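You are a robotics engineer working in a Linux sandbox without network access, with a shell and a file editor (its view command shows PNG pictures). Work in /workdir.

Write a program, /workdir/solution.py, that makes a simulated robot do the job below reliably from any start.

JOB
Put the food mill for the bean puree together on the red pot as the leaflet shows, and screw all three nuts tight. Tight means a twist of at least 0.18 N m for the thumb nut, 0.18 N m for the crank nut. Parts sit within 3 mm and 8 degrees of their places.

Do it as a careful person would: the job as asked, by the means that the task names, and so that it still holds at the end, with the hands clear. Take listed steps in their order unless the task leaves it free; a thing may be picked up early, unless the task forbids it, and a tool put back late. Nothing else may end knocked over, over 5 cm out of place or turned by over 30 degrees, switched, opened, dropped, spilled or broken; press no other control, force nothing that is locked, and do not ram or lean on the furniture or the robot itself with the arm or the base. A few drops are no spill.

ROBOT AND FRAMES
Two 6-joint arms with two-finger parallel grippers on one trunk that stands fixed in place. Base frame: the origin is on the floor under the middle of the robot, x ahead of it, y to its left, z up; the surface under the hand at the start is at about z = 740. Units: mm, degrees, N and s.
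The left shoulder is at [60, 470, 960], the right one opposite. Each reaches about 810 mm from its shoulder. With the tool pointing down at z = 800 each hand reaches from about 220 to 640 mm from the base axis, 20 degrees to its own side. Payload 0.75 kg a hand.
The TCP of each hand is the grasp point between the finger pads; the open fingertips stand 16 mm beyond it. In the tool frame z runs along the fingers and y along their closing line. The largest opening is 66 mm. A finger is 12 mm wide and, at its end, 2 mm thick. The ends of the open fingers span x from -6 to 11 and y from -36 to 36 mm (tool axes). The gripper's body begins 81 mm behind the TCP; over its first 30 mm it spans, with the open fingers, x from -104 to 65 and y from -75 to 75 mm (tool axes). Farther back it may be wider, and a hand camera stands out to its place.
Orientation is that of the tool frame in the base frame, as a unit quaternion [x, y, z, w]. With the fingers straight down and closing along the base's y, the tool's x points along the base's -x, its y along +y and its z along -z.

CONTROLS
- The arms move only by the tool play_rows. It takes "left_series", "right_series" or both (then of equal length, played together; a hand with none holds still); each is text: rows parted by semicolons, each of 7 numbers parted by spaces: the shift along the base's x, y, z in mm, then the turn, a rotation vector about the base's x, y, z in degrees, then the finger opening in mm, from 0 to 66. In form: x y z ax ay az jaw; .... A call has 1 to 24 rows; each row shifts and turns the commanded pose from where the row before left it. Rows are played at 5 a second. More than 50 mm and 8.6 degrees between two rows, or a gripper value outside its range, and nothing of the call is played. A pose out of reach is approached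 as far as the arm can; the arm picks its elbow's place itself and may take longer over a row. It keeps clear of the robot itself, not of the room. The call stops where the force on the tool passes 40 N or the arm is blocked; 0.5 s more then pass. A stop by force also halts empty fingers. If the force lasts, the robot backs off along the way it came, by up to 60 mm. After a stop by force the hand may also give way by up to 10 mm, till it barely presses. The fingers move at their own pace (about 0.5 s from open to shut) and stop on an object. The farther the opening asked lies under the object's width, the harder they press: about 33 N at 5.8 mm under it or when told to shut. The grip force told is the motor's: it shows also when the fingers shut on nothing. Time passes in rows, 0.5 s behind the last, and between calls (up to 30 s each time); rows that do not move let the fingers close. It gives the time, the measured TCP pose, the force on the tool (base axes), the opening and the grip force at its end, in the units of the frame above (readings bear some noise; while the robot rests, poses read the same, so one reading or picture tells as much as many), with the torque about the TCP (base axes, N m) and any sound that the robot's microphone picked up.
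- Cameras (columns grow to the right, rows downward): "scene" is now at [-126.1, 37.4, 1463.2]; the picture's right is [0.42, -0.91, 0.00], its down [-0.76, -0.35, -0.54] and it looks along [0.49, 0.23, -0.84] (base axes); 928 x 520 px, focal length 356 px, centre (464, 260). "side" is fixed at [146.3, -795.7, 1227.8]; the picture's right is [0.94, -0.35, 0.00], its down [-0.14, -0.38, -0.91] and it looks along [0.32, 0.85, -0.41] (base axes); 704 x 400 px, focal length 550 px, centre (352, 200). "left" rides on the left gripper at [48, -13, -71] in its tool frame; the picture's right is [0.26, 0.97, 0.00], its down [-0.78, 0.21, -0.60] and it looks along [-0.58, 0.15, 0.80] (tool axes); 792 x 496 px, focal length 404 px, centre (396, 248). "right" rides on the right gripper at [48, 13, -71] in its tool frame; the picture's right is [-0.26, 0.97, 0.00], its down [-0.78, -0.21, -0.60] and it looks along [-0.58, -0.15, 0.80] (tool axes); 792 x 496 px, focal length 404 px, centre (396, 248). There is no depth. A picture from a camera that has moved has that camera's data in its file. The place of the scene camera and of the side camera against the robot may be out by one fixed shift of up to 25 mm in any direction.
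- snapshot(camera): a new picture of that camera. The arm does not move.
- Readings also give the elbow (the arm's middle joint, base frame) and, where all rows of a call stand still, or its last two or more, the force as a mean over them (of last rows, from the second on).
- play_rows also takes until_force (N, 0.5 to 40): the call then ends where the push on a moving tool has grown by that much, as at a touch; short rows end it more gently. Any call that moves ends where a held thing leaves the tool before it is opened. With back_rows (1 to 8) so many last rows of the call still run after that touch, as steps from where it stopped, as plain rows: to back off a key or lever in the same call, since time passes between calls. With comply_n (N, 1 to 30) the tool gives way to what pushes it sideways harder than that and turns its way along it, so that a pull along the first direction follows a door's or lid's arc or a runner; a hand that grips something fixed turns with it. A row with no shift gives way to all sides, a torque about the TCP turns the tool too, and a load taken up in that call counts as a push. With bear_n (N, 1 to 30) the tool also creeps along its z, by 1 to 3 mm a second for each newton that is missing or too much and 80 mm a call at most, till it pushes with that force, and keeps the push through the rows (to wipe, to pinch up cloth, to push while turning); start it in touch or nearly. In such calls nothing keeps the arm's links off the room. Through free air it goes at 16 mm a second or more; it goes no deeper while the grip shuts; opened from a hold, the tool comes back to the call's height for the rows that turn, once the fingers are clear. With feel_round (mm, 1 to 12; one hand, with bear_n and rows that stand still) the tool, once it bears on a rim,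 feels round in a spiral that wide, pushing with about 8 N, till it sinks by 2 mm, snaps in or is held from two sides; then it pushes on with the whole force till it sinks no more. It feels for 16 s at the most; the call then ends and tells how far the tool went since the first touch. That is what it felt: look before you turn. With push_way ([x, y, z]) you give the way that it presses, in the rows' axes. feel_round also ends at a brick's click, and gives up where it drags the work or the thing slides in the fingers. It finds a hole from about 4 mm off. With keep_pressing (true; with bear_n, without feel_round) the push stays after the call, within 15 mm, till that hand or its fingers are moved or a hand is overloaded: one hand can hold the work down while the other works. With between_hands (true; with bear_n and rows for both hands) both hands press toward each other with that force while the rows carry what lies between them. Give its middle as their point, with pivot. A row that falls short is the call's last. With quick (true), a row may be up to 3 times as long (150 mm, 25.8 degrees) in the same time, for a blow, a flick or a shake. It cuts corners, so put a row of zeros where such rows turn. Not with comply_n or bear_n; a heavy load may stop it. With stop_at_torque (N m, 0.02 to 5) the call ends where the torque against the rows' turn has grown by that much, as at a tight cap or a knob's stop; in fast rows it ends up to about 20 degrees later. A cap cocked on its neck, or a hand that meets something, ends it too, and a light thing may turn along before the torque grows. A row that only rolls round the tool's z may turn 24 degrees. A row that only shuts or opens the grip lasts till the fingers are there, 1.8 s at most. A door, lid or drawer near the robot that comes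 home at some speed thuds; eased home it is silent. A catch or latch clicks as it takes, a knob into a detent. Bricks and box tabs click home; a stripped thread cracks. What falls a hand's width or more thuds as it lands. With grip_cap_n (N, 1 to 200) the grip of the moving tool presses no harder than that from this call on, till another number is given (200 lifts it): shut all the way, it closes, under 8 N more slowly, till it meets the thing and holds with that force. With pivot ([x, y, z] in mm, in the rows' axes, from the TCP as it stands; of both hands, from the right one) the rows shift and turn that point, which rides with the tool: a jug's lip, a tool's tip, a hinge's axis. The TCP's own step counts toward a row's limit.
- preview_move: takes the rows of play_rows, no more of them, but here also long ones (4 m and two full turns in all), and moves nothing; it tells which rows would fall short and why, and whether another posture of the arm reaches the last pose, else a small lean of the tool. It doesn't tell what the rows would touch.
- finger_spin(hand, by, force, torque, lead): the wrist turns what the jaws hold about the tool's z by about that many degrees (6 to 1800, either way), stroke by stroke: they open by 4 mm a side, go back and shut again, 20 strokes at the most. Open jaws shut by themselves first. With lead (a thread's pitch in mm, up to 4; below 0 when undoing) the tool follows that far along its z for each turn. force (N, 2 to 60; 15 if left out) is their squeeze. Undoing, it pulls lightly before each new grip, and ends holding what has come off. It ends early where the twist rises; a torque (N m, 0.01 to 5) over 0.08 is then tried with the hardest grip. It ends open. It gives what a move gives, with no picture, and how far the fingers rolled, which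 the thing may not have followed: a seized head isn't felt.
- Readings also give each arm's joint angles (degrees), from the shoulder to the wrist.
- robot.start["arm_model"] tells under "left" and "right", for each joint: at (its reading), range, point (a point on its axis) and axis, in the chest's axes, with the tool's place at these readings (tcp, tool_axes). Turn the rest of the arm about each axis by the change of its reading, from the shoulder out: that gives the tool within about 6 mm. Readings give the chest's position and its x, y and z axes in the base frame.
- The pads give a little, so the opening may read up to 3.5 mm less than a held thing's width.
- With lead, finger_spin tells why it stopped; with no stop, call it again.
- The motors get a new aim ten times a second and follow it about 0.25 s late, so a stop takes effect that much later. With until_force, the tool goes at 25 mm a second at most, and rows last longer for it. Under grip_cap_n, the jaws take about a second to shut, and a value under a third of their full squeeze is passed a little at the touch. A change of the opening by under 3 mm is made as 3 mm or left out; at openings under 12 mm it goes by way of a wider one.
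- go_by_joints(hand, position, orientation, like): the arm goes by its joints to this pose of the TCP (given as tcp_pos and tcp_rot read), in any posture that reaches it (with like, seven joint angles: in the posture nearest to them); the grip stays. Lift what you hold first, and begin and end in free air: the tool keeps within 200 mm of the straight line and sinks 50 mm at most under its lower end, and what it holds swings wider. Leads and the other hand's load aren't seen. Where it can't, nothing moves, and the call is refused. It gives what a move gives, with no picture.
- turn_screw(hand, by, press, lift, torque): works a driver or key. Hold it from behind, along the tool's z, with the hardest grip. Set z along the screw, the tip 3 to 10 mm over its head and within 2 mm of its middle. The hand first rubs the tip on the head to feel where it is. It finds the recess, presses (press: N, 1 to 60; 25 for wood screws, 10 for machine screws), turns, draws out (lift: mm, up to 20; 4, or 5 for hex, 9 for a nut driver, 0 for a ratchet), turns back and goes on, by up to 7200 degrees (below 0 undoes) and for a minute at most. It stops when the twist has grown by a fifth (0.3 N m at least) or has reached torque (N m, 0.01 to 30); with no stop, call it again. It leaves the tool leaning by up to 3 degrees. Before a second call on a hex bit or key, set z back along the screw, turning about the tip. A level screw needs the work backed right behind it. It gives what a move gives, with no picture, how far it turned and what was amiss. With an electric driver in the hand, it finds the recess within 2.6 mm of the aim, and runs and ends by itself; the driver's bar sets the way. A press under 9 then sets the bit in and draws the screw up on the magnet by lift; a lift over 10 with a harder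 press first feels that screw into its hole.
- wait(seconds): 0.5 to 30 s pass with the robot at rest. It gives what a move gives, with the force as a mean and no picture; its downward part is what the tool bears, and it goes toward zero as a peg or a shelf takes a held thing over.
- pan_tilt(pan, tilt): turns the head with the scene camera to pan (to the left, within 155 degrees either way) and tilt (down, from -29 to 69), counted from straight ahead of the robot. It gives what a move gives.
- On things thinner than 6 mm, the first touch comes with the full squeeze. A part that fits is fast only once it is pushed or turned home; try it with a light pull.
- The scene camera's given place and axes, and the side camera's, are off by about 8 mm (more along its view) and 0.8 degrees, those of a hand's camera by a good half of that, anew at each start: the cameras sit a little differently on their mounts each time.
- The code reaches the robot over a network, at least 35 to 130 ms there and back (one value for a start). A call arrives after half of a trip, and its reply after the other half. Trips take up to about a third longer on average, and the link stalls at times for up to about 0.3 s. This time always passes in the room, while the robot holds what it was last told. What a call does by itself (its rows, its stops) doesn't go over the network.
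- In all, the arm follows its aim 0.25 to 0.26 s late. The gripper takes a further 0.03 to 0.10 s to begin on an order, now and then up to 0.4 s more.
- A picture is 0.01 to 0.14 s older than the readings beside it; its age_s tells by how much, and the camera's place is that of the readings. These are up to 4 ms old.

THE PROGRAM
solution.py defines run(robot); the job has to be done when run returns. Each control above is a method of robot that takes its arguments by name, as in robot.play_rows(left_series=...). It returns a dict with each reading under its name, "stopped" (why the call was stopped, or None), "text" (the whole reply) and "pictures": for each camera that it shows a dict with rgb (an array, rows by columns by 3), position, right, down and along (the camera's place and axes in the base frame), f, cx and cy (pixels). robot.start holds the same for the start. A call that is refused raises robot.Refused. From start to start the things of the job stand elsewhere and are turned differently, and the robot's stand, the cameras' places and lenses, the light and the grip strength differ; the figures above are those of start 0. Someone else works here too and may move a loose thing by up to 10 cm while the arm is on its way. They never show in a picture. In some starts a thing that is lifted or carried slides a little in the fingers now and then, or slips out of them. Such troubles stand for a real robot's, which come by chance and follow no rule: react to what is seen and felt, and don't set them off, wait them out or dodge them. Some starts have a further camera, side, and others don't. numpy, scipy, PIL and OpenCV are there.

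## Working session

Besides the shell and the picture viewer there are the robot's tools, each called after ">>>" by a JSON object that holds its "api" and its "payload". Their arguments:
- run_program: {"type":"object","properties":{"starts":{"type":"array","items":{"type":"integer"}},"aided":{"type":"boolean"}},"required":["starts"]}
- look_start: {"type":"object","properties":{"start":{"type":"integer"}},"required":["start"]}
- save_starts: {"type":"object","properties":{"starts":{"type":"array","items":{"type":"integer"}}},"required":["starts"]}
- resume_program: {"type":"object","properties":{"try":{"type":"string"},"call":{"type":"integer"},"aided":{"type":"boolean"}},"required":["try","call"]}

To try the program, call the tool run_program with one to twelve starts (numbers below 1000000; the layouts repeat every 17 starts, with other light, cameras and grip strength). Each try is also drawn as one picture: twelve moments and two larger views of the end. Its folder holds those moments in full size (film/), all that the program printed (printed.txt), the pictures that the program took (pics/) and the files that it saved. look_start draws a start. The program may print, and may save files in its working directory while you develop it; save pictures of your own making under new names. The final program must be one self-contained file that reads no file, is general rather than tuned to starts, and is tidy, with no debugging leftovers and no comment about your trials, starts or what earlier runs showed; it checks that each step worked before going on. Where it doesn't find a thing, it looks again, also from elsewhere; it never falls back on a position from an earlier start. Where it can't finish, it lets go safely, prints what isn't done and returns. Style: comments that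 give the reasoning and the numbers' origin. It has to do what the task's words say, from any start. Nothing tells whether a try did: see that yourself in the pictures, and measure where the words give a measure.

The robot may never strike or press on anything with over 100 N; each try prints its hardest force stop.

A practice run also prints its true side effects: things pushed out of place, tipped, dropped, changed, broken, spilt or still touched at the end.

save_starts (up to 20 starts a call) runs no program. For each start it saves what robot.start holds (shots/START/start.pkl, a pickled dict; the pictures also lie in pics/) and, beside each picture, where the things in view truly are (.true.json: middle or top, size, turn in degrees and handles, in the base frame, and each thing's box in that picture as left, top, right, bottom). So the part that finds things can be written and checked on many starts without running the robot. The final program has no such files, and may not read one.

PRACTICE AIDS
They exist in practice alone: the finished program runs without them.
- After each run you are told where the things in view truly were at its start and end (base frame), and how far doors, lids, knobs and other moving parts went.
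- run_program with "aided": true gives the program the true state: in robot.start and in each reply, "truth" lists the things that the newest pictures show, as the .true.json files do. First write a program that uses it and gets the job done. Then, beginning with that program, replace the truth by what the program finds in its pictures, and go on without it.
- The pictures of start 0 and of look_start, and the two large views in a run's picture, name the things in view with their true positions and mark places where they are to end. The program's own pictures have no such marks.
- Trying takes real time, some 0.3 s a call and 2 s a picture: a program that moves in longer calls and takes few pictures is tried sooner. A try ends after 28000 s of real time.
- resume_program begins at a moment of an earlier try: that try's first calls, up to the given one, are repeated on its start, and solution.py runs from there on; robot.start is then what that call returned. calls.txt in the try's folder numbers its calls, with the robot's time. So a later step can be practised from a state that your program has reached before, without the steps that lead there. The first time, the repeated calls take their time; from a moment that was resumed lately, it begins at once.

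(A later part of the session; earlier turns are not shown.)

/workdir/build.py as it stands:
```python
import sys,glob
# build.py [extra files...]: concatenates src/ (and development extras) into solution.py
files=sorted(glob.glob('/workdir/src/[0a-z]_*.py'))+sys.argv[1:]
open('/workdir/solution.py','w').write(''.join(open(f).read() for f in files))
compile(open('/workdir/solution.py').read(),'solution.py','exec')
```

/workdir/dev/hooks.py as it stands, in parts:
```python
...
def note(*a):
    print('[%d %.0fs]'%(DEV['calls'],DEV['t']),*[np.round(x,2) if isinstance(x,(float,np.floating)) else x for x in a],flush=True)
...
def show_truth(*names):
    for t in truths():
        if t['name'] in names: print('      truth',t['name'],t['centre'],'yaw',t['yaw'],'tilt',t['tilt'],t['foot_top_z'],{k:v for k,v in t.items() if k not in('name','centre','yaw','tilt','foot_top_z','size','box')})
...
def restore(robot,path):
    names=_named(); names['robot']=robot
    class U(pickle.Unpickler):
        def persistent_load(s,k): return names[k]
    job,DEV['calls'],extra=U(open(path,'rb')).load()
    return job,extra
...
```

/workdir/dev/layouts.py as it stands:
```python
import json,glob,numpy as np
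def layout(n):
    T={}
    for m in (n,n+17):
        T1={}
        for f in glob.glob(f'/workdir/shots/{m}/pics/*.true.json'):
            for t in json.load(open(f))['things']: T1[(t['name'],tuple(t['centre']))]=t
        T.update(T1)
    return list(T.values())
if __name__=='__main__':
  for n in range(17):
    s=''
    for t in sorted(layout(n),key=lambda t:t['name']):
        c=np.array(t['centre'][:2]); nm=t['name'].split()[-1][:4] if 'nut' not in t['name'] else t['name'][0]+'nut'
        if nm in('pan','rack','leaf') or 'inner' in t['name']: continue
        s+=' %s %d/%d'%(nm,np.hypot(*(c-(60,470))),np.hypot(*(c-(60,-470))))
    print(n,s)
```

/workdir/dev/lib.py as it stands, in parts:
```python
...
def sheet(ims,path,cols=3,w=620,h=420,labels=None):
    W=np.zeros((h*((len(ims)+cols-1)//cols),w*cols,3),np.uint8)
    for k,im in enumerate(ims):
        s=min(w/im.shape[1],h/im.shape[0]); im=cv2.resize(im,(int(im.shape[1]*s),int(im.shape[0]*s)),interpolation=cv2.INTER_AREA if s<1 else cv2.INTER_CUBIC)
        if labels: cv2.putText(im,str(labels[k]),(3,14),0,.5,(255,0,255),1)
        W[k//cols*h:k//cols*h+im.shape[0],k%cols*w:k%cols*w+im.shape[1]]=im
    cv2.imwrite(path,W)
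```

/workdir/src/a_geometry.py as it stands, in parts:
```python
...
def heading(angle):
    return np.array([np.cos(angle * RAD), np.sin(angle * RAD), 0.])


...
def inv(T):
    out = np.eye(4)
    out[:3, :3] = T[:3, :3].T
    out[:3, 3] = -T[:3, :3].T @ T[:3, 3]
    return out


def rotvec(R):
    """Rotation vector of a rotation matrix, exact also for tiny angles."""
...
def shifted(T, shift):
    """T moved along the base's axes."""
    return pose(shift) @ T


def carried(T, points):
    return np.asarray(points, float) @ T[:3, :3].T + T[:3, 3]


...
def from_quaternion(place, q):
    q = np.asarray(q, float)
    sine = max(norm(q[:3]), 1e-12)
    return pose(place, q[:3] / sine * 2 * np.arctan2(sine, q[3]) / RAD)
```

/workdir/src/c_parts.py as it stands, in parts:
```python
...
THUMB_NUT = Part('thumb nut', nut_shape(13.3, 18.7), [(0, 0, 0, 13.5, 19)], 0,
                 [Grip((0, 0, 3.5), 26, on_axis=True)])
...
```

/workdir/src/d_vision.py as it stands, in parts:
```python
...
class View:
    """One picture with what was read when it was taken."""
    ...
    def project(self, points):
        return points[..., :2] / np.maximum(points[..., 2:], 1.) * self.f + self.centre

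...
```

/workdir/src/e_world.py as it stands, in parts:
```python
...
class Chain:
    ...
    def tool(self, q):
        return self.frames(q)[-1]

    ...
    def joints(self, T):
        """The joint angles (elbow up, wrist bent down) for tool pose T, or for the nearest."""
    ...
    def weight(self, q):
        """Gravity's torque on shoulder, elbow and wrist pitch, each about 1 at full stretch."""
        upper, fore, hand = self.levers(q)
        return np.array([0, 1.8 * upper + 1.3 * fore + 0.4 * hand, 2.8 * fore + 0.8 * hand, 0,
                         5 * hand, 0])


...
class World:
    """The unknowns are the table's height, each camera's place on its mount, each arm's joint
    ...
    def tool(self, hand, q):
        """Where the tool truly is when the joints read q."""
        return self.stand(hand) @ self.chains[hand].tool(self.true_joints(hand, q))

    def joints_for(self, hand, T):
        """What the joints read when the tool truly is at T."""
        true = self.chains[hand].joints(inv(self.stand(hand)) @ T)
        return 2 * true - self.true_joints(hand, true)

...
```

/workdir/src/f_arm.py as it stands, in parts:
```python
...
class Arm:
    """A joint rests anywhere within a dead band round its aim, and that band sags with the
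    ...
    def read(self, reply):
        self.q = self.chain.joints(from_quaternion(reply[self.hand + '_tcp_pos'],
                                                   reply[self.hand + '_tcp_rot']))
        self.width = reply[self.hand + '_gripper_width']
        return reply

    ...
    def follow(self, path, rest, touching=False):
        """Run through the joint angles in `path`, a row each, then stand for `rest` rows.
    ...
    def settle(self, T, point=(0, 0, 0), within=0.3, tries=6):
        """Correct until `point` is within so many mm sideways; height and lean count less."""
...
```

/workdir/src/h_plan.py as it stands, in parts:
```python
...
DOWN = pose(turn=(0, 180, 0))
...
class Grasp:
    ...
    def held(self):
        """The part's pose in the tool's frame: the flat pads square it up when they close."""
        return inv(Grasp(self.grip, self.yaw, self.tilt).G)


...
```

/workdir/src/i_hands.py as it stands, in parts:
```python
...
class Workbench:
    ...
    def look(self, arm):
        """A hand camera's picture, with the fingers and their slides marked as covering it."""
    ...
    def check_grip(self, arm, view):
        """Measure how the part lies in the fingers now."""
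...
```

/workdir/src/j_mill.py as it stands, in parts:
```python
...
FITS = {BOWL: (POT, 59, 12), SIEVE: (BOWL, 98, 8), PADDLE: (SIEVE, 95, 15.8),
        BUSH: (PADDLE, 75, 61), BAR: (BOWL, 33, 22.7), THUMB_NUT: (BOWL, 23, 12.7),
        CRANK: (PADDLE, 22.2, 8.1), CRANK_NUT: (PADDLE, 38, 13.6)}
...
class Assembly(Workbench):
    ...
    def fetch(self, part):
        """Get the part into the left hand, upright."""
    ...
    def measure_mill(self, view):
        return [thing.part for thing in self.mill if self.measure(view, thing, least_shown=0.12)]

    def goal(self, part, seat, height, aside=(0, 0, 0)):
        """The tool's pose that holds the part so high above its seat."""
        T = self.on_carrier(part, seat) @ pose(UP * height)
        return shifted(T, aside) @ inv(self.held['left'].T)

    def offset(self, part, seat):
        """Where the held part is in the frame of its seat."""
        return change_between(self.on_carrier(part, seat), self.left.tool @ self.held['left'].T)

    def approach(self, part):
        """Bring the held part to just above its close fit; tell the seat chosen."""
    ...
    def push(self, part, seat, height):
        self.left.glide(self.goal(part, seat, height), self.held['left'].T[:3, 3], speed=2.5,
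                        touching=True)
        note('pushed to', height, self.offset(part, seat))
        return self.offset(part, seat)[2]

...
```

```bash
cd /workdir; cut -c1-700 runs/014_start9/printed.txt
```

```text
[254 502s] plan thumb nut left 90 0 0 False
[264 520s] gripped thumb nut 24.8 [-0.23  0.   -0.23]
[266 523s]   in hand [-0.19  0.23 -0.39  0.02 -0.46 -0.06]
[268 528s]   in hand [-0.13 -0.15  0.39  0.12 -0.16  0.03]
[268 528s] seen ['mill bowl', 'paddle', 'bridge bar']
[273 537s]   in hand [-0.09  0.04  0.11  0.11 -0.18 -0.01]
[273 537s] seen ['mill bowl', 'paddle', 'bridge bar'] [-0.08 -0.79 20.19 -0.08  0.25 -0.06]
[274 541s] lined up True [ 0.44  0.09 15.14  0.05 -0.25  0.02]
      truth mill bowl [457.0, 258.0, 817.0] yaw 99.0 tilt 0 [767.0, 867.0] {}
      truth thumb nut [439.0, 370.0, 878.0] yaw -171.0 tilt 1 [868.0, 888.0] {}
      truth thumb nut [289.0, 8.0, 749.0] yaw 93.0 tilt 0 [740.0, 759.0] {}
[275 543s] pushed to 7.7 [-1.14 -0.02  8.97  0.23 -0.1   0.03]
[276 545s] wiggled 1.2 [-0.66  0.09  7.87  0.24  0.06  0.19]
      truth mill bowl [457.0, 259.0, 817.0] yaw 99.0 tilt 0 [767.0, 867.0] {}
      truth thumb nut [440.0, 370.0, 871.0] yaw -171.0 tilt 0 [861.0, 880.0] {}
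      truth thumb nut [289.0, 8.0, 749.0] yaw 93.0 tilt 0 [740.0, 759.0] {}
[277 545s] === checkpoint thumb_on6 call 277 cpu 8
[278 624s] spin the twist at the wrist rose to the torque asked for [ -7.74  -5.57  -6.76  -0.66   1.67 -65.79] ['t: 623.5', 'left_tcp_pos: [445.6, 375.3, 867.1]', 'left_tcp_rot: [0.955, 0.297, 0.012, 0.009]', 'left_wrist_force: [-0.5, 0.7, 0.3]', 'left_mean force: [-1.52, 0.32, 0.01]', 'left_ft_torque: [-0.04, -0.05, 0.01]', 'left_gripper_width: 65.5', 'left_grip_force: 0.0', 'fingers rolled: 287.0', 'strokes: 6', 'stopped: the twist at the wrist rose to the torque asked for'] ['left_mean force', 'right_mean force', 'fingers rolled', 'strokes']
      truth mill bowl [455.0, 259.0, 817.0] yaw 100.0 tilt 0 [767.0, 867.0] {}
      truth thumb nut [435.0, 370.0, 870.0] yaw -126.0 tilt 0 [860.0, 879.0] {}
      truth thumb nut [289.0, 8.0, 749.0] yaw 93.0 tilt 0 [740.0, 759.0] {}
[283 630s] seen ['pot', 'mill bowl', 'sieve disc', 'paddle', 'spacer bush', 'bridge bar']
[283 630s]    mill bowl [   0.89   -1.79    0.26    0.65    0.21 -179.17]
[283 630s]    sieve disc [ 2.27 -1.73  0.33 -0.03 -0.73 29.4 ]
[283 630s]    paddle [   1.65   -2.16    0.52    0.37    0.14 -178.89]
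[283 630s]    spacer bush [   0.74   -1.79    0.93    0.5    -0.15 -151.3 ]
[283 630s]    bridge bar [   1.06   -2.36    0.92    0.27   -0.21 -179.08]
[283 630s]    thumb nut [-118.27    7.81   -7.49    0.5    -0.12 -156.2 ]
      truth mill bowl [455.0, 259.0, 817.0] yaw 100.0 tilt 0 [767.0, 867.0] {}
      truth thumb nut [435.0, 370.0, 870.0] yaw -126.0 tilt 0 [860.0, 879.0] {}
      truth thumb nut [289.0, 8.0, 749.0] yaw 93.0 tilt 0 [740.0, 759.0] {}
[283 630s] === checkpoint nut0 call 283 cpu 12
[285 637s] plan thumb nut left 180 0 0 False
[295 655s] gripped thumb nut 23.7 [-0.2  -0.    1.61]
[297 658s]   in hand [-0.11  0.07  0.31  0.2  -0.8  -0.01]
[300 666s]   in hand [ 0.02  0.06 -0.29 -0.06  0.5  -0.01]
[300 666s] seen ['mill bowl', 'sieve disc', 'paddle', 'bridge bar']
[304 674s]   in hand [-0.01  0.01 -0.01  0.    0.19 -0.  ]
[304 674s] seen ['mill bowl', 'sieve disc', 'paddle', 'bridge bar'] [-0.75  0.   16.47 -0.37  0.18  0.11]
[305 678s] lined up True [-0.25  0.13 14.77 -0.31 -0.07  0.12]
      truth mill bowl [455.0, 259.0, 817.0] yaw 100.0 tilt 0 [767.0, 867.0] {}
      truth thumb nut [435.0, 370.0, 870.0] yaw -126.0 tilt 0 [860.0, 879.0] {}
      truth thumb nut [476.0, 148.0, 879.0] yaw -79.0 tilt 1 [869.0, 889.0] {}
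[306 680s] pushed to 7.7 [-0.55 -1.08  7.18 -0.24 -0.31  0.05]
[307 682s] wiggled 1.2 [-1.08 -1.13  7.98 -0.06 -0.   -0.21]
      truth mill bowl [455.0, 259.0, 817.0] yaw 100.0 tilt 0 [767.0, 867.0] {}
      truth thumb nut [435.0, 371.0, 870.0] yaw -126.0 tilt 0 [860.0, 879.0] {}
      truth thumb nut [474.0, 149.0, 872.0] yaw -80.0 tilt 1 [862.0, 882.0] {}
[308 682s] === checkpoint thumb_on7 call 308 cpu 22
[309 745s] spin the twist at the wrist rose to the torque asked for [  3.93  -6.25 -11.56   0.53   0.19 152.83] ['t: 744.6', 'left_tcp_pos: [469.7, 139.4, 861.0]', 'left_tcp_rot: [0.796, 0.605, 0.003, 0.004]', 'left_wrist_force: [-3.1, 1.6, -1.1]', 'left_mean force: [-1.36, 0.0, -0.08]', 'left_ft_torque: [-0.08, -0.02, 0.07]', 'left_gripper_width: 65.9', 'left_grip_force: 0.2', 'fingers rolled: 319.0', 'strokes: 4', 'stopped: the twist at the wrist rose to the torque asked for'] ['left_mean force', 'right_mean force', 'fingers rolled', 'strokes']
      truth mill bowl [459.0, 260.0, 817.0] yaw 96.0 tilt 0 [767.0, 867.0] {}
      truth thumb nut [447.0, 373.0, 870.0] yaw -131.0 tilt 0 [860.0, 879.0] {}
      truth thumb nut [470.0, 148.0, 870.0] yaw -83.0 tilt 0 [861.0, 880.0] {}
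[314 751s] seen ['mill bowl', 'sieve disc', 'bridge bar', 'thumb nut']
[314 751s]    mill bowl [  -0.56    0.87    0.45   -0.11   -0.47 -178.01]
[314 751s]    sieve disc [ 0.55  1.21  0.77  0.06  0.04 29.34]
[314 751s]    paddle [   1.31   -1.92    0.82    0.      0.   -179.  ]
[314 751s]    spacer bush [   0.88   -1.69    1.      0.      0.   -151.36]
[314 751s]    bridge bar [  0.63   1.67   0.62  -0.03   0.31 176.44]
[314 751s]    thumb nut [-117.85    8.08   -6.66    0.      0.   -156.26]
[314 751s]    thumb nut [119.3   -9.98  -9.22   0.69  -0.93 153.53]
      truth mill bowl [459.0, 260.0, 817.0] yaw 96.0 tilt 0 [767.0, 867.0] {}
      truth thumb nut [447.0, 373.0, 870.0] yaw -131.0 tilt 0 [860.0, 879.0] {}
      truth thumb nut [470.0, 148.0, 870.0] yaw -83.0 tilt 0 [861.0, 880.0] {}
[314 751s] === checkpoint nut1 call 314 cpu 25
[316 757s] plan crank left 180 0 0 False
[324 772s] gripped crank 22.9 [ 0.69 -0.    0.7 ]
[326 775s]   in hand [ 0.03  0.12 -0.02 -0.17  0.29 -0.13]
      truth mill paddle [460.0, 260.0, 825.0] yaw 97.0 tilt 0 [773.0, 877.0] {}
      truth crank [397.0, 57.0, 923.0] yaw 146.0 tilt 0 [900.0, 946.0] {}
[326 775s] === checkpoint crank_held call 326 cpu 28
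[328 780s]   in hand [ 0.05  0.09  0.1  -0.07  0.18 -0.06]
[328 780s] seen ['mill bowl', 'sieve disc']
[333 789s]   in hand [ 0.06  0.02  0.09  0.04  0.15 -0.04]
[333 789s] seen ['mill bowl', 'sieve disc', 'paddle'] [ 0.15 -0.68 13.56 -0.02  0.2   0.37]
[333 789s] lined up True [ 0.15 -0.68 13.56 -0.02  0.2   0.37]
      truth mill paddle [460.0, 260.0, 825.0] yaw 97.0 tilt 0 [773.0, 877.0] {}
      truth crank [454.0, 293.0, 891.0] yaw 101.0 tilt 0 [868.0, 915.0] {}
[334 793s] pushed to 2 [-0.61  0.62  1.67  0.01  0.52  0.12]
      truth mill paddle [460.0, 260.0, 825.0] yaw 97.0 tilt 0 [773.0, 878.0] {}
      truth crank [454.0, 292.0, 879.0] yaw 101.0 tilt 0 [856.0, 903.0] {}
[335 795s] pushed to -3 [-1.45 -0.88  1.34 -0.3   0.71 -0.04]
[339 802s] seen ['pot', 'mill bowl', 'sieve disc', 'paddle', 'spacer bush', 'bridge bar', 'crank']
[339 802s]    mill bowl [  -0.48    1.52    0.25    0.09   -0.3  -177.68]
[339 802s]    sieve disc [ 2.74  5.02  0.58 -0.26  0.11 29.63]
[339 802s]    paddle [   0.07    2.74    0.57   -0.49   -0.47 -178.56]
[339 802s]    spacer bush [   0.25    1.9     0.87   -0.03   -0.63 -151.07]
[339 802s]    bridge bar [  0.65   2.91   0.58  -0.38   0.31 176.46]
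[339 802s]    thumb nut [-117.9     8.72   -6.96    0.03   -0.39 -155.97]
[339 802s]    thumb nut [119.36  -8.26  -8.85  -0.19   0.34 153.82]
[339 802s]    crank [  -0.37    3.21    1.38    0.83   -0.7  -179.38]
      truth mill paddle [460.0, 260.0, 825.0] yaw 97.0 tilt 0 [773.0, 877.0] {}
      truth crank [454.0, 293.0, 879.0] yaw 100.0 tilt 1 [855.0, 902.0] {}
[339 802s] === checkpoint crank call 339 cpu 37
[341 811s] plan crank nut left 75 0 0 False
[349 825s] gripped crank nut 25.5 [-0.52 -0.    1.06]
[351 828s]   in hand [-0.48  0.32 -0.61 -0.02 -1.   -0.06]
[353 834s]   in hand [-0.29 -0.13  0.3   0.13  0.43  0.  ]
[353 834s] seen ['mill bowl', 'sieve disc', 'paddle', 'bridge bar', 'crank']
[357 844s]   in hand [-0.12  0.05  0.07  0.12 -0.05 -0.  ]
[357 844s] seen ['mill bowl', 'sieve disc', 'paddle', 'crank'] [ 0.79  0.49 20.31 -0.22 -0.13 -0.5 ]
[360 852s] lined up False [ 0.18  0.62 14.35 -0.11  0.17  0.56]
      truth mill paddle [460.0, 260.0, 825.0] yaw 97.0 tilt 0 [773.0, 877.0] {}
      truth crank [454.0, 293.0, 879.0] yaw 100.0 tilt 1 [855.0, 902.0] {}
      truth crank nut [460.0, 260.0, 889.0] yaw 27.0 tilt 1 [878.0, 901.0] {}
[361 854s] pushed to 8.6 [-0.89  0.28  8.89 -0.11  0.43 -0.17]
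[362 857s] wiggled 1.2 [-0.21  1.29  9.47  0.04  0.12 -0.1 ]
      truth mill paddle [460.0, 260.0, 825.0] yaw 97.0 tilt 0 [773.0, 878.0] {}
      truth crank [454.0, 293.0, 879.0] yaw 99.0 tilt 1 [855.0, 902.0] {}
      truth crank nut [459.0, 261.0, 884.0] yaw 27.0 tilt 1 [873.0, 896.0] {}
[363 857s] === checkpoint crank_on9 call 363 cpu 50
[364 883s] spin None [  -0.24    6.7     5.2     1.38    1.28 -179.33] ['t: 883.1', 'left_tcp_pos: [457.1, 261.1, 888.9]', 'left_tcp_rot: [0.623, 0.782, 0.01, 0.003]', 'left_wrist_force: [-0.5, 0.7, 0.9]', 'left_mean force: [-1.11, 0.18, -0.5]', 'left_ft_torque: [0.01, -0.05, 0.01]', 'left_gripper_width: 61.0', 'left_grip_force: 0.0', 'fingers rolled: 360.0', 'strokes: 3'] ['left_mean force', 'right_mean force', 'fingers rolled', 'strokes']
      truth mill paddle [459.0, 261.0, 826.0] yaw 22.0 tilt 1 [772.0, 879.0] {}
      truth crank [494.0, 275.0, 873.0] yaw 24.0 tilt 15 [837.0, 908.0] {}
      truth crank nut [460.0, 262.0, 882.0] yaw 27.0 tilt 1 [871.0, 894.0] {}
[366 949s] spin None [-0.48  0.46  2.45 -0.9  -0.6  55.37] ['t: 949.0', 'left_tcp_pos: [457.5, 257.5, 886.1]', 'left_tcp_rot: [0.981, -0.194, 0.01, -0.007]', 'left_wrist_force: [-0.3, 0.3, 1.3]', 'left_mean force: [-1.25, 0.17, 1.17]', 'left_ft_torque: [-0.02, -0.09, 0.06]', 'left_gripper_width: 65.9', 'left_grip_force: 0.0', 'fingers rolled: 281.0', 'strokes: 4'] ['left_mean force', 'right_mean force', 'fingers rolled', 'strokes']
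      truth mill paddle [456.0, 262.0, 826.0] yaw -139.0 tilt 1 [771.0, 880.0] {}
      truth crank [426.0, 239.0, 874.0] yaw -138.0 tilt 15 [839.0, 908.0] {}
      truth crank nut [455.0, 261.0, 882.0] yaw 109.0 tilt 1 [871.0, 893.0] {}
[368 1049s] spin the twist at the wrist rose to the torque asked for [ -0.09   0.42 -27.45   0.01  -1.54  76.59] ['t: 1048.9', 'left_tcp_pos: [458.0, 256.8, 856.0]', 'left_tcp_rot: [1.0, -0.01, 0.006, -0.015]', 'left_wrist_force: [0.7, -0.4, 2.0]', 'left_mean force: [0.72, -0.08, 1.92]', 'left_ft_torque: [0.02, 0.03, 0.07]', 'left_gripper_width: 65.9', 'left_grip_force: 0.0', 'fingers rolled: 178.0', 'strokes: 5', 'stopped: the twist at the wrist rose to the torque asked for'] ['left_mean force', 'right_mean force', 'fingers rolled', 'strokes']
      truth mill paddle [456.0, 258.0, 825.0] yaw 2.0 tilt 0 [773.0, 877.0] {}
      truth crank [489.0, 261.0, 879.0] yaw 4.0 tilt 1 [855.0, 902.0] {}
      truth crank nut [456.0, 259.0, 882.0] yaw -132.0 tilt 0 [871.0, 893.0] {}
[373 1056s] seen ['mill bowl', 'sieve disc']
[373 1056s]    mill bowl [   0.62   -0.04    0.25    0.04    0.73 -177.83]
[373 1056s]    sieve disc [ 0.81  2.16  1.1   0.16 -0.04 29.73]
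[373 1056s]    paddle [   0.08    2.92    0.77    0.      0.   -178.17]
[373 1056s]    spacer bush [  -0.71    1.79    1.06    0.      0.   -150.97]
[373 1056s]    bridge bar [  0.79   2.53   0.41   0.     0.   176.44]
[373 1056s]    thumb nut [-117.77    8.06   -6.61    0.      0.   -155.87]
[373 1056s]    thumb nut [120.6   -5.94  -8.78   0.     0.   153.92]
[373 1056s]    crank [   0.19    2.92    1.69    0.      0.   -179.65]
[373 1056s]    crank nut [   0.19    2.64  -26.68    0.      0.   -176.56]
      truth mill paddle [456.0, 258.0, 825.0] yaw 2.0 tilt 0 [773.0, 877.0] {}
      truth crank [489.0, 261.0, 879.0] yaw 4.0 tilt 1 [855.0, 902.0] {}
      truth crank nut [456.0, 259.0, 882.0] yaw -132.0 tilt 0 [871.0, 893.0] {}
[373 1056s] === checkpoint cranknut call 373 cpu 58
[373 1056s] end cpu 58
```

```bash
cd /workdir; python - <<'E'
exec(open('/workdir/dev/sim.py').read())
ims=[]
for n,cam,hand in ((0,'side','right'),(0,'side','left'),(0,'scene','left'),(0,'scene','right')):
    st=pickle.load(open(f'shots/{n}/start.pkl','rb')); v=View(cam,st['pictures'][cam])
    T=from_quaternion(st[hand+'_tcp_pos'],st[hand+'_tcp_rot']); C=inv(v.given)@T
    im=cv2.resize(v.rgb[...,::-1],None,fx=4,fy=4,interpolation=cv2.INTER_CUBIC); im=(255*(im/255.)**.6).astype(np.uint8)
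    box=[(-104,-75,-81),(65,-75,-81),(65,75,-81),(-104,75,-81)]
    P=(v.project(carried(C,box))+.5)*4; cv2.polylines(im,[P.astype(np.int32)],True,(0,255,0),1)
    for p,c in (((0,0,0),(0,0,255)),((48,13 if hand=='right' else -13,-71),(255,0,0)),((0,0,-200),(0,0,255))): cv2.circle(im,tuple(((v.project(carried(C,p))+.5)*4).astype(int)),4,c,-1)
    c=((v.project(carried(C,(0,0,-90)))+.5)*4).astype(int); ims.append(im[max(c[1]-330,0):c[1]+330,max(c[0]-400,0):c[0]+400])
sheet(ims,'/tmp/a.png',2,700,580)
E
```

```text
(no output)
```

View /tmp/a.png

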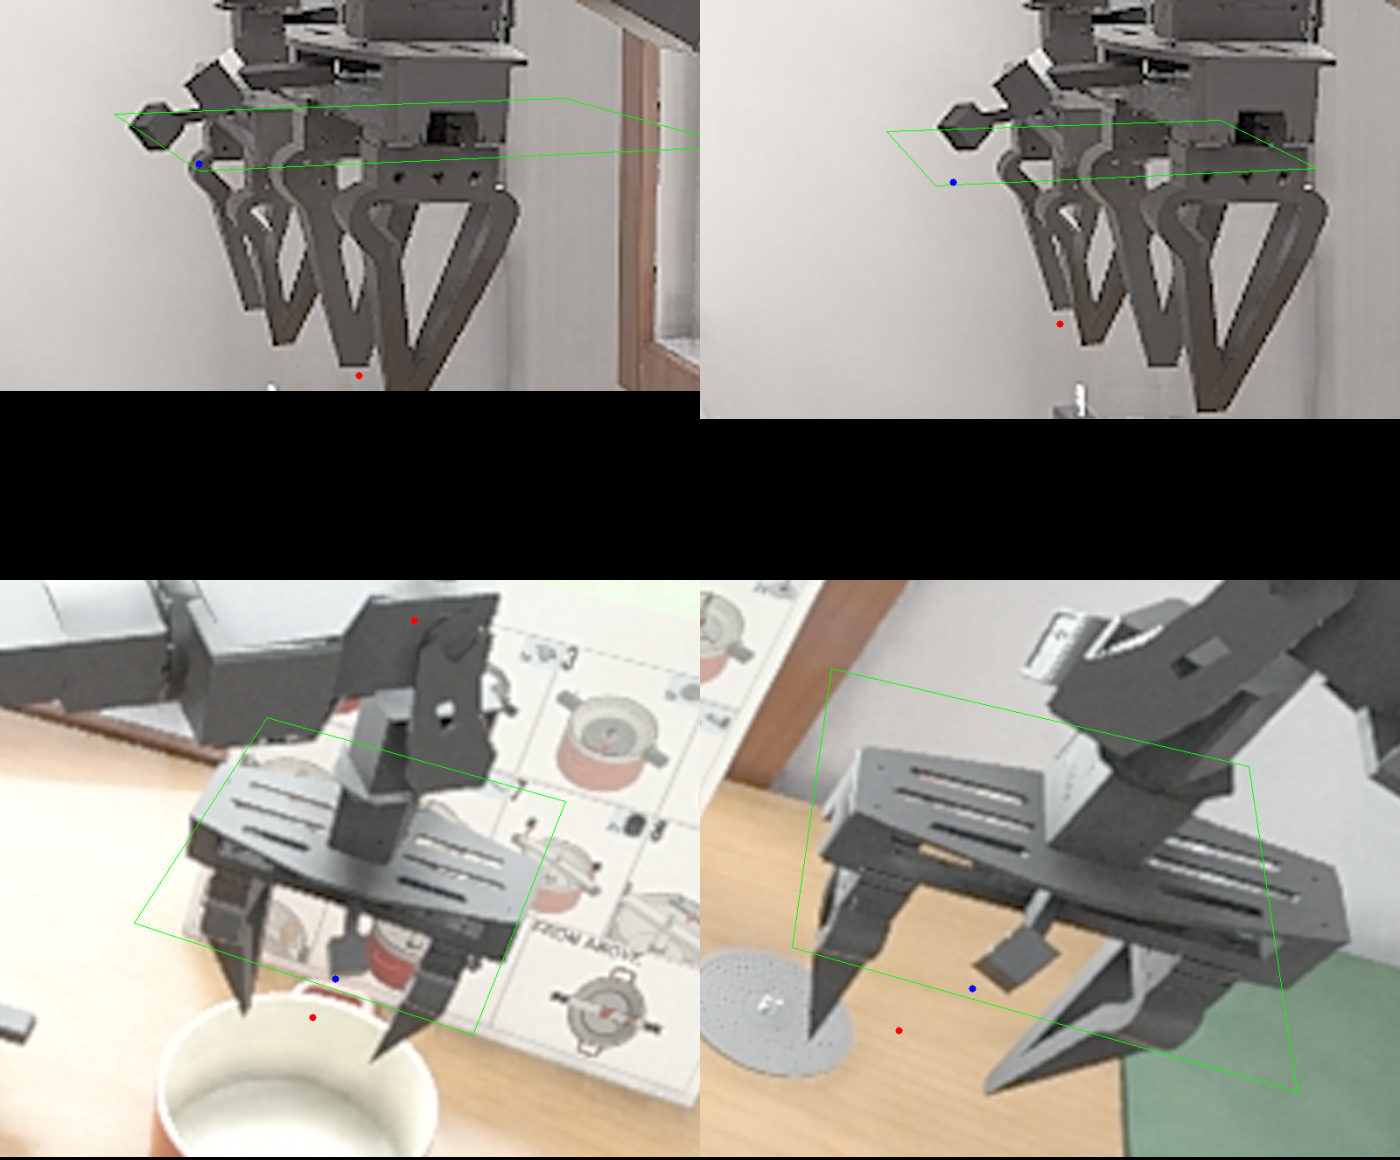

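```bash
cd /workdir; sed -n 1,30p dev/base0.py | cut -c1-200; python - <<'E'
exec(open('/workdir/dev/sim.py').read())
for n in range(0,34,2):
    st=pickle.load(open(f'shots/{n}/start.pkl','rb')); W=World(st); out=[]
    for h in ('left','right'):
        T=from_quaternion(st[h+'_tcp_pos'],st[h+'_tcp_rot']); c=W.chains[h]; q=c.joints(T); A=c.tool(q+Arm.SAG*c.weight(q))
        out+=[T[:3,3],rotvec((T@inv(DOWN))[:3,:3]),rotvec((A@inv(DOWN))[:3,:3])]
    print(n,*out)
E
python - <<'E'
import pickle
print(pickle.load(open('/workdir/shots/0/start.pkl','rb')).keys())
E
head -c 600 runs/014_start9/moves.pkl | strings | head -20
```

```text
import numpy as np, json, pickle
from scipy.spatial.transform import Rotation as Rot
R0=np.diag([-1.,1,-1])
def Rz(a): return Rot.from_euler('z',a,degrees=True).as_matrix()
def Ry(a): return Rot.from_euler('y',a,degrees=True).as_matrix()
def Rx(a): return Rot.from_euler('x',a,degrees=True).as_matrix()
def rv(R): return Rot.from_matrix(R).as_rotvec(degrees=True)
def RV(v): return Rot.from_rotvec(np.array(v,float),degrees=True).as_matrix()
np.set_printoptions(suppress=True,linewidth=200)
class B:
    def __init__(s,robot):
        s.r=robot; s.last=dict(robot.start); s.jaw={'left':66,'right':66}; s.log=[]; s.moves=[]
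        s.cmd={h:s.pose(h) for h in ('left','right')}; s.T={}; s.upd(robot.start); s.n=0
    def pose(s,h):
        return np.array(s.last[h+'_tcp_pos']),Rot.from_quat(s.last[h+'_tcp_rot']).as_matrix()
    def upd(s,o):
        s.last.update(o)
        for t in o.get('truth',[]): s.T.setdefault(t['name'],[]).append(t)
        return o
    def tr(s,n): return s.T[n][-1]
    def go(s,h,p,R,jaw=None,step=30,still=0,quiet=False,**kw):
        p0,Ra=s.cmd[h]
        if jaw is not None: s.jaw[h]=jaw
        d=np.array(p)-p0; r=rv(R@Ra.T)
        n=int(max(1,np.ceil(np.linalg.norm(d)/step),np.ceil(np.linalg.norm(r)/8)))
        rows=[' '.join('%.3f'%v for v in [*(d/n),*(r/n),s.jaw[h]])]*n+['0 0 0 0 0 0 %.1f'%s.jaw[h]]*still
        while rows:
            o=s.upd(s.r.play_rows(**{h+'_series':';'.join(rows[:24])},**kw)); rows=rows[24:]
            if o['stopped']: break
        s.cmd[h]=(np.array(p,float),R)
0 [ 334.   114.4 1013. ] [ 1.03  0.69 -0.23] [-0.28 -0.33 -0.23] [ 312.7 -164.8 1058.1] [-0.92  0.69  0.23] [ 0.24 -0.28  0.23]
2 [347.8  58.8 972.3] [ 1.15  0.8  -0.23] [-0.33 -0.24 -0.23] [ 311.9 -167.5 1078.3] [-0.92  0.57  0.23] [ 0.24 -0.39  0.23]
4 [345.   69.8 972.4] [ 1.15  0.8  -0.46] [-0.3  -0.23 -0.46] [ 314.7 -160.2 1084. ] [-0.92  0.57  0.23] [ 0.26 -0.39  0.23]
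6 [ 286.2   37.6 1034. ] [ 1.26  0.57 -0.23] [-0.3  -0.25 -0.23] [ 334.5 -251.4 1104. ] [-0.69  0.57  0.23] [ 0.17 -0.5   0.23]
8 [ 308.9  173.8 1095.7] [ 0.92  0.92 -0.23] [-0.21 -0.04 -0.23] [ 265.8 -114.4 1078.6] [-1.03  0.46  0.11] [ 0.31 -0.32  0.11]
10 [ 346.    73.4 1037.7] [ 1.15  0.8  -0.23] [-0.28 -0.23 -0.23] [ 389.3 -257.7 1050.5] [-0.57  1.03  0.34] [ 0.23 -0.23  0.34]
12 [ 349.4  229.6 1073.9] [ 0.69  0.92 -0.23] [-0.24 -0.2  -0.23] [ 269.8 -103.  1076.3] [-1.03  0.69  0.34] [ 0.34 -0.1   0.34]
14 [ 370.6  288.3 1064.9] [ 0.57  1.03 -0.11] [-0.14 -0.18 -0.11] [ 286.4  -26.9 1041.5] [-1.15  0.57  0.57] [ 0.44 -0.25  0.57]
16 [ 323.3  143.3 1034.4] [ 1.03  0.8  -0.23] [-0.19 -0.19 -0.23] [ 330.  -124.4 1033.8] [-1.03  0.8   0.23] [ 0.25 -0.2   0.23]
18 [ 365.3  203.9 1023.4] [ 0.8   0.92 -0.11] [-0.2  -0.24 -0.11] [345.  -67.2 972.4] [-1.15  0.8   0.34] [ 0.3  -0.23  0.34]
20 [ 330.4  125.5 1009.3] [ 1.03  0.69 -0.23] [-0.25 -0.32 -0.23] [ 329.6 -126.2  997.7] [-0.92  0.8   0.34] [ 0.36 -0.2   0.34]
22 [ 286.1   39.3 1034.4] [ 1.15  0.69 -0.34] [-0.41 -0.14 -0.34] [ 355.7 -313.4 1075.2] [-0.57  1.03  0.11] [ 0.05 -0.15  0.11]
24 [ 350.7   34.2 1001.3] [ 1.15  0.8  -0.23] [-0.4  -0.24 -0.23] [ 424.6 -306.5 1052. ] [-0.34  1.03  0.11] [ 0.27 -0.36  0.12]
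26 [ 423.9  277.6 1012.1] [ 0.57  1.03 -0.23] [-0.15 -0.34 -0.23] [ 336.6 -103.8 1011.8] [-1.03  0.8   0.23] [ 0.31 -0.22  0.23]
28 [ 352.8  223.4 1004.9] [ 0.69  0.92 -0.23] [-0.25 -0.21 -0.23] [ 275.6  -85.8 1057.8] [-1.03  0.57  0.34] [ 0.39 -0.23  0.34]
30 [ 263.3  121.8 1087.3] [ 1.03  0.57 -0.23] [-0.28 -0.2  -0.23] [ 329.8 -126.7 1029.6] [-0.92  0.8   0.34] [ 0.36 -0.2   0.34]
32 [344.3  76.4 972.2] [ 1.03  0.92 -0.34] [-0.39 -0.12 -0.35] [ 350.2 -295.6 1002.8] [-0.57  0.92  0.23] [ 0.12 -0.23  0.23]
dict_keys(['stopped', 'text', 't', 'left_tcp_pos', 'left_tcp_rot', 'left_wrist_force', 'left_ft_torque', 'left_gripper_width', 'left_grip_force', 'left_joint angles', 'left_elbow', 'right_tcp_pos', 'right_tcp_rot', 'right_wrist_force', 'right_ft_torque', 'right_gripper_width', 'right_grip_force', 'right_joint angles', 'right_elbow', 'chest position', 'chest axes', 'head pan, tilt', 'pictures', 'arm_model'])bash: strings: command not found
head: cannot open 'runs/014_start9/moves.pkl' for reading: No such file or directory
```

```bash
cd /workdir; cat > dev/t1.py <<'E'

def wiggle(job,part,seat,height,radius,turns=2):
    arm=job.left; T=job.goal(part,seat,height); n=6*turns
    pts=[radius*min(1,(i+1)/4)*heading(60*i) for i in range(n)]+[np.zeros(3)]
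    arm.follow([job.world.joints_for('left',shifted(T,p)) for p in pts],2,touching=True)
    note('wiggled',radius,job.offset(part,seat)); return job.offset(part,seat)[2]
def line_up(job,part,seat):
    arm,tight=job.left,FITS[part][2]
    view=job.look(arm); job.check_grip(arm,view)
    note('seen',[p.name for p in job.measure_mill(view)],job.offset(part,seat))
    arm.band_scale[:]=1
    done=arm.settle(job.goal(part,seat,tight+4),job.held['left'].T[:3,3],within=0.7,tries=3)
    note('lined up',done,job.offset(part,seat))
def rows(arm,R,**k):
    o=arm.read(arm.robot.play_rows(left_series=';'.join('%.3f %.3f %.3f %.4f %.4f %.4f %.1f'%tuple(r) for r in R),**k)); return o
def rollrows(arm,angle,jaw,rate=23.9):
    axis=arm.chain.tool(arm.aim)[:3,2]; n=int(np.ceil(abs(angle)/rate))
    return [np.r_[0,0,0,axis*angle/n,jaw]]*n
def rep(job,tag,o,part,seat):
    arm=job.left
    note(tag,o['stopped'],job.offset(part,seat)[:5],'q5 %.1f'%arm.q[5],'tq',o['left_ft_torque'],'F',o['left_wrist_force'],'w',arm.width,o['left_grip_force'],o.get('sound',''))
def screw(job,part):
    arm=job.left; s=arm.chain.sense
    seat=job.approach(part); tight=FITS[part][2]
    line_up(job,part,seat)
    job.push(part,seat,tight-7)
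    job.measure_mill(job.look(arm)); show_truth(*NAMES_IN)
    for k in range(12):
        turn=166-s*arm.q[5]
        if k==1:
            for i in range(3): o=rows(arm,rollrows(arm,turn/3,0),stop_at_torque=.15); rep(job,'part',o,part,seat)
        else:
            o=rows(arm,rollrows(arm,turn,0),stop_at_torque=.15); rep(job,'fwd',o,part,seat)
        if o['stopped']:
            print(o['text'][:900]); job.look(arm); show_truth(*NAMES_IN)
            o=rows(arm,[np.r_[np.zeros(6),0]]*3); rep(job,'still',o,part,seat)
            if job.offset(part,seat)[2]<4 or k>6: break
        o=rows(arm,[np.r_[0,0,-.9,0,0,0,36]]+rollrows(arm,-166-s*arm.q[5],36)+[np.r_[np.zeros(6),0]]); rep(job,'back',o,part,seat)
        if k%3==0: job.look(arm); show_truth(*NAMES_IN)
    if s*arm.q[5]>80:
        o=rows(arm,[np.r_[0,0,0,0,0,0,36]]+rollrows(arm,-120,36)+[np.r_[np.zeros(6),0]]); rep(job,'back',o,part,seat)
    for i in range(14):
        o=rows(arm,rollrows(arm,4,0)+[np.r_[np.zeros(6),0]]*2); rep(job,'step',o,part,seat)
        if i%3==2: job.look(arm); show_truth(*NAMES_IN)
        if abs(o['left_ft_torque'][2])>.5: break
    o=rows(arm,[np.r_[0,0,0,0,0,0,40]]*2); rep(job,'open',o,part,seat)
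    job.look(arm); show_truth(*NAMES_IN)
def main(robot):
    global NAMES_IN
    job,_=restore(robot,'/workdir/runs/013_start9/ck_bar.pkl')
    part=THUMB_NUT; NAMES_IN=('thumb nut','mill bowl')
    job.fetch(part); screw(job,part)
E
python build.py dev/hooks.py dev/t1.py
```

```text
(no output)
```

>>> {"api": "resume_program", "payload": {"try": "runs/013_start9", "call": 252, "aided": true}}

```text
start 9: the program ran to its end; ended at 666 s after 77 calls; force stops 0; side effects: mill nut0 is still touched; picture: runs/015_start9/film.png
truly, at the start (base frame, mm): enamel pot middle [457.0, 260.0, 782.0], turned -81.0 degrees; mill bowl middle [479.0, 578.0, 790.0], turned -96.0 degrees; sieve disc middle [463.0, -131.0, 749.0], turned -153.0 degrees; mill paddle middle [263.0, -229.0, 792.0], turned -138.0 degrees; spacer bush middle [597.0, -37.0, 761.0], turned 63.0 degrees; bridge bar middle [271.0, 548.0, 745.0], turned 100.0 degrees; crank middle [395.0, 58.0, 763.0], turned 146.0 degrees; thumb nut middle [278.0, 72.0, 749.0], turned -92.0 degrees; thumb nut middle [289.0, 8.0, 749.0], turned 93.0 degrees; crank nut middle [279.0, -60.0, 751.0], turned -77.0 degrees; leaflet middle [732.0, 331.0, 873.0], turned -87.0 degrees
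truly, at the end (base frame, mm): enamel pot middle [459.0, 267.0, 782.0], turned -81.0 degrees; mill bowl middle [460.0, 267.0, 817.0], turned 79.0 degrees; sieve disc middle [460.0, 266.0, 779.0], turned -70.0 degrees; mill paddle middle [461.0, 267.0, 825.0], turned 80.0 degrees; spacer bush middle [461.0, 267.0, 824.0], turned 110.0 degrees; bridge bar middle [461.0, 266.0, 850.0], turned 79.0 degrees; crank middle [395.0, 58.0, 763.0], turned 146.0 degrees; thumb nut middle [482.0, 378.0, 864.0], turned 170.0 degrees; thumb nut middle [289.0, 8.0, 749.0], turned 93.0 degrees; crank nut middle [279.0, -60.0, 751.0], turned -77.0 degrees; pan rack middle [330.0, -704.0, 796.0], turned -90.0 degrees; rice pan middle [312.0, -514.0, 761.0], turned -90.0 degrees; leaflet middle [732.0, 331.0, 873.0], turned -87.0 degrees; bean pan middle [510.0, -498.0, 761.0], turned -90.0 degrees; small inner pot middle [560.0, -704.0, 810.0], turned -90.0 degrees
] {}
      truth thumb nut [475.0, 380.0, 864.0] yaw 172.0 tilt 0 [855.0, 874.0] {}
      truth thumb nut [289.0, 8.0, 749.0] yaw 93.0 tilt 0 [740.0, 759.0] {}
[314 652s] step None [ 1.82  1.12 -7.05  0.83  1.55] q5 149.3 tq [0.01, 0.03, 0.08] F [-1.2, -0.2, 0.5] w 0.0 24.0 
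[315 654s] step None [ 1.81  1.09 -7.05  0.79  1.5 ] q5 145.6 tq [0.02, 0.07, 0.08] F [0.3, -0.2, 1.1] w 0.0 24.0 
[316 655s] step None [ 1.81  1.01 -7.15  0.88  1.57] q5 141.3 tq [0.01, -0.01, 0.07] F [-1.5, 0.6, 0.3] w 0.0 23.4 
      truth mill bowl [458.0, 268.0, 817.0] yaw 81.0 tilt 0 [767.0, 867.0] {}
      truth thumb nut [475.0, 380.0, 864.0] yaw 172.0 tilt 0 [855.0, 874.0] {}
      truth thumb nut [289.0, 8.0, 749.0] yaw 93.0 tilt 0 [740.0, 759.0] {}
[318 656s] step None [ 1.8   1.05 -7.15  0.85  1.74] q5 137.5 tq [0.04, 0.02, 0.05] F [-1.1, -0.7, 1.3] w 0.0 23.6 
[319 657s] step None [ 1.84  1.04 -7.25  1.04  1.69] q5 133.4 tq [0.01, -0.01, 0.02] F [0.4, 0.3, 0.9] w 0.0 24.3 
[320 659s] step None [ 1.82  0.98 -7.25  1.02  1.88] q5 129.2 tq [0.04, 0.05, 0.09] F [-0.2, -0.1, 1.8] w 0.0 23.5 
      truth mill bowl [458.0, 268.0, 817.0] yaw 81.0 tilt 0 [767.0, 867.0] {}
      truth thumb nut [475.0, 380.0, 864.0] yaw 172.0 tilt 0 [855.0, 874.0] {}
      truth thumb nut [289.0, 8.0, 749.0] yaw 93.0 tilt 0 [740.0, 759.0] {}
[322 660s] step None [ 1.72  0.97 -7.25  0.97  1.83] q5 125.7 tq [0.0, 0.01, 0.07] F [-1.3, -0.1, 1.1] w 0.0 24.1 
[323 661s] step None [ 1.74  0.99 -7.35  1.06  1.9 ] q5 121.6 tq [0.02, 0.01, 0.09] F [-0.2, 0.4, 1.0] w 0.0 24.0 
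[324 662s] step None [ 1.76  1.   -7.35  1.15  1.98] q5 117.5 tq [0.03, 0.07, 0.09] F [1.4, -0.3, 0.1] w 0.0 23.7 
      truth mill bowl [458.0, 268.0, 817.0] yaw 81.0 tilt 0 [767.0, 867.0] {}
      truth thumb nut [475.0, 380.0, 864.0] yaw 172.0 tilt 0 [855.0, 874.0] {}
      truth thumb nut [289.0, 8.0, 749.0] yaw 93.0 tilt 0 [740.0, 759.0] {}
[326 664s] step None [ 1.85  0.96 -7.45 -1.1  -1.92] q5 113.7 tq [-0.01, -0.07, 0.04] F [1.0, -0.1, 0.9] w 0.0 24.3 
[327 665s] step None [ 1.89  0.9  -7.84 -1.27 -2.03] q5 109.7 tq [0.03, 0.06, 0.05] F [1.6, -0.2, 0.9] w 0.0 23.9 
[328 666s] open None [ 2.7   1.57 -7.54 -1.27 -2.03] q5 109.5 tq [0.05, -0.09, 0.11] F [2.1, -0.3, 3.6] w 39.6 0.0 
      truth mill bowl [460.0, 267.0, 817.0] yaw 79.0 tilt 0 [767.0, 867.0] {}
      truth thumb nut [482.0, 378.0, 864.0] yaw 170.0 tilt 0 [855.0, 874.0] {}
      truth thumb nut [289.0, 8.0, 749.0] yaw 93.0 tilt 0 [740.0, 759.0] {}
[329 666s] end cpu 7
```

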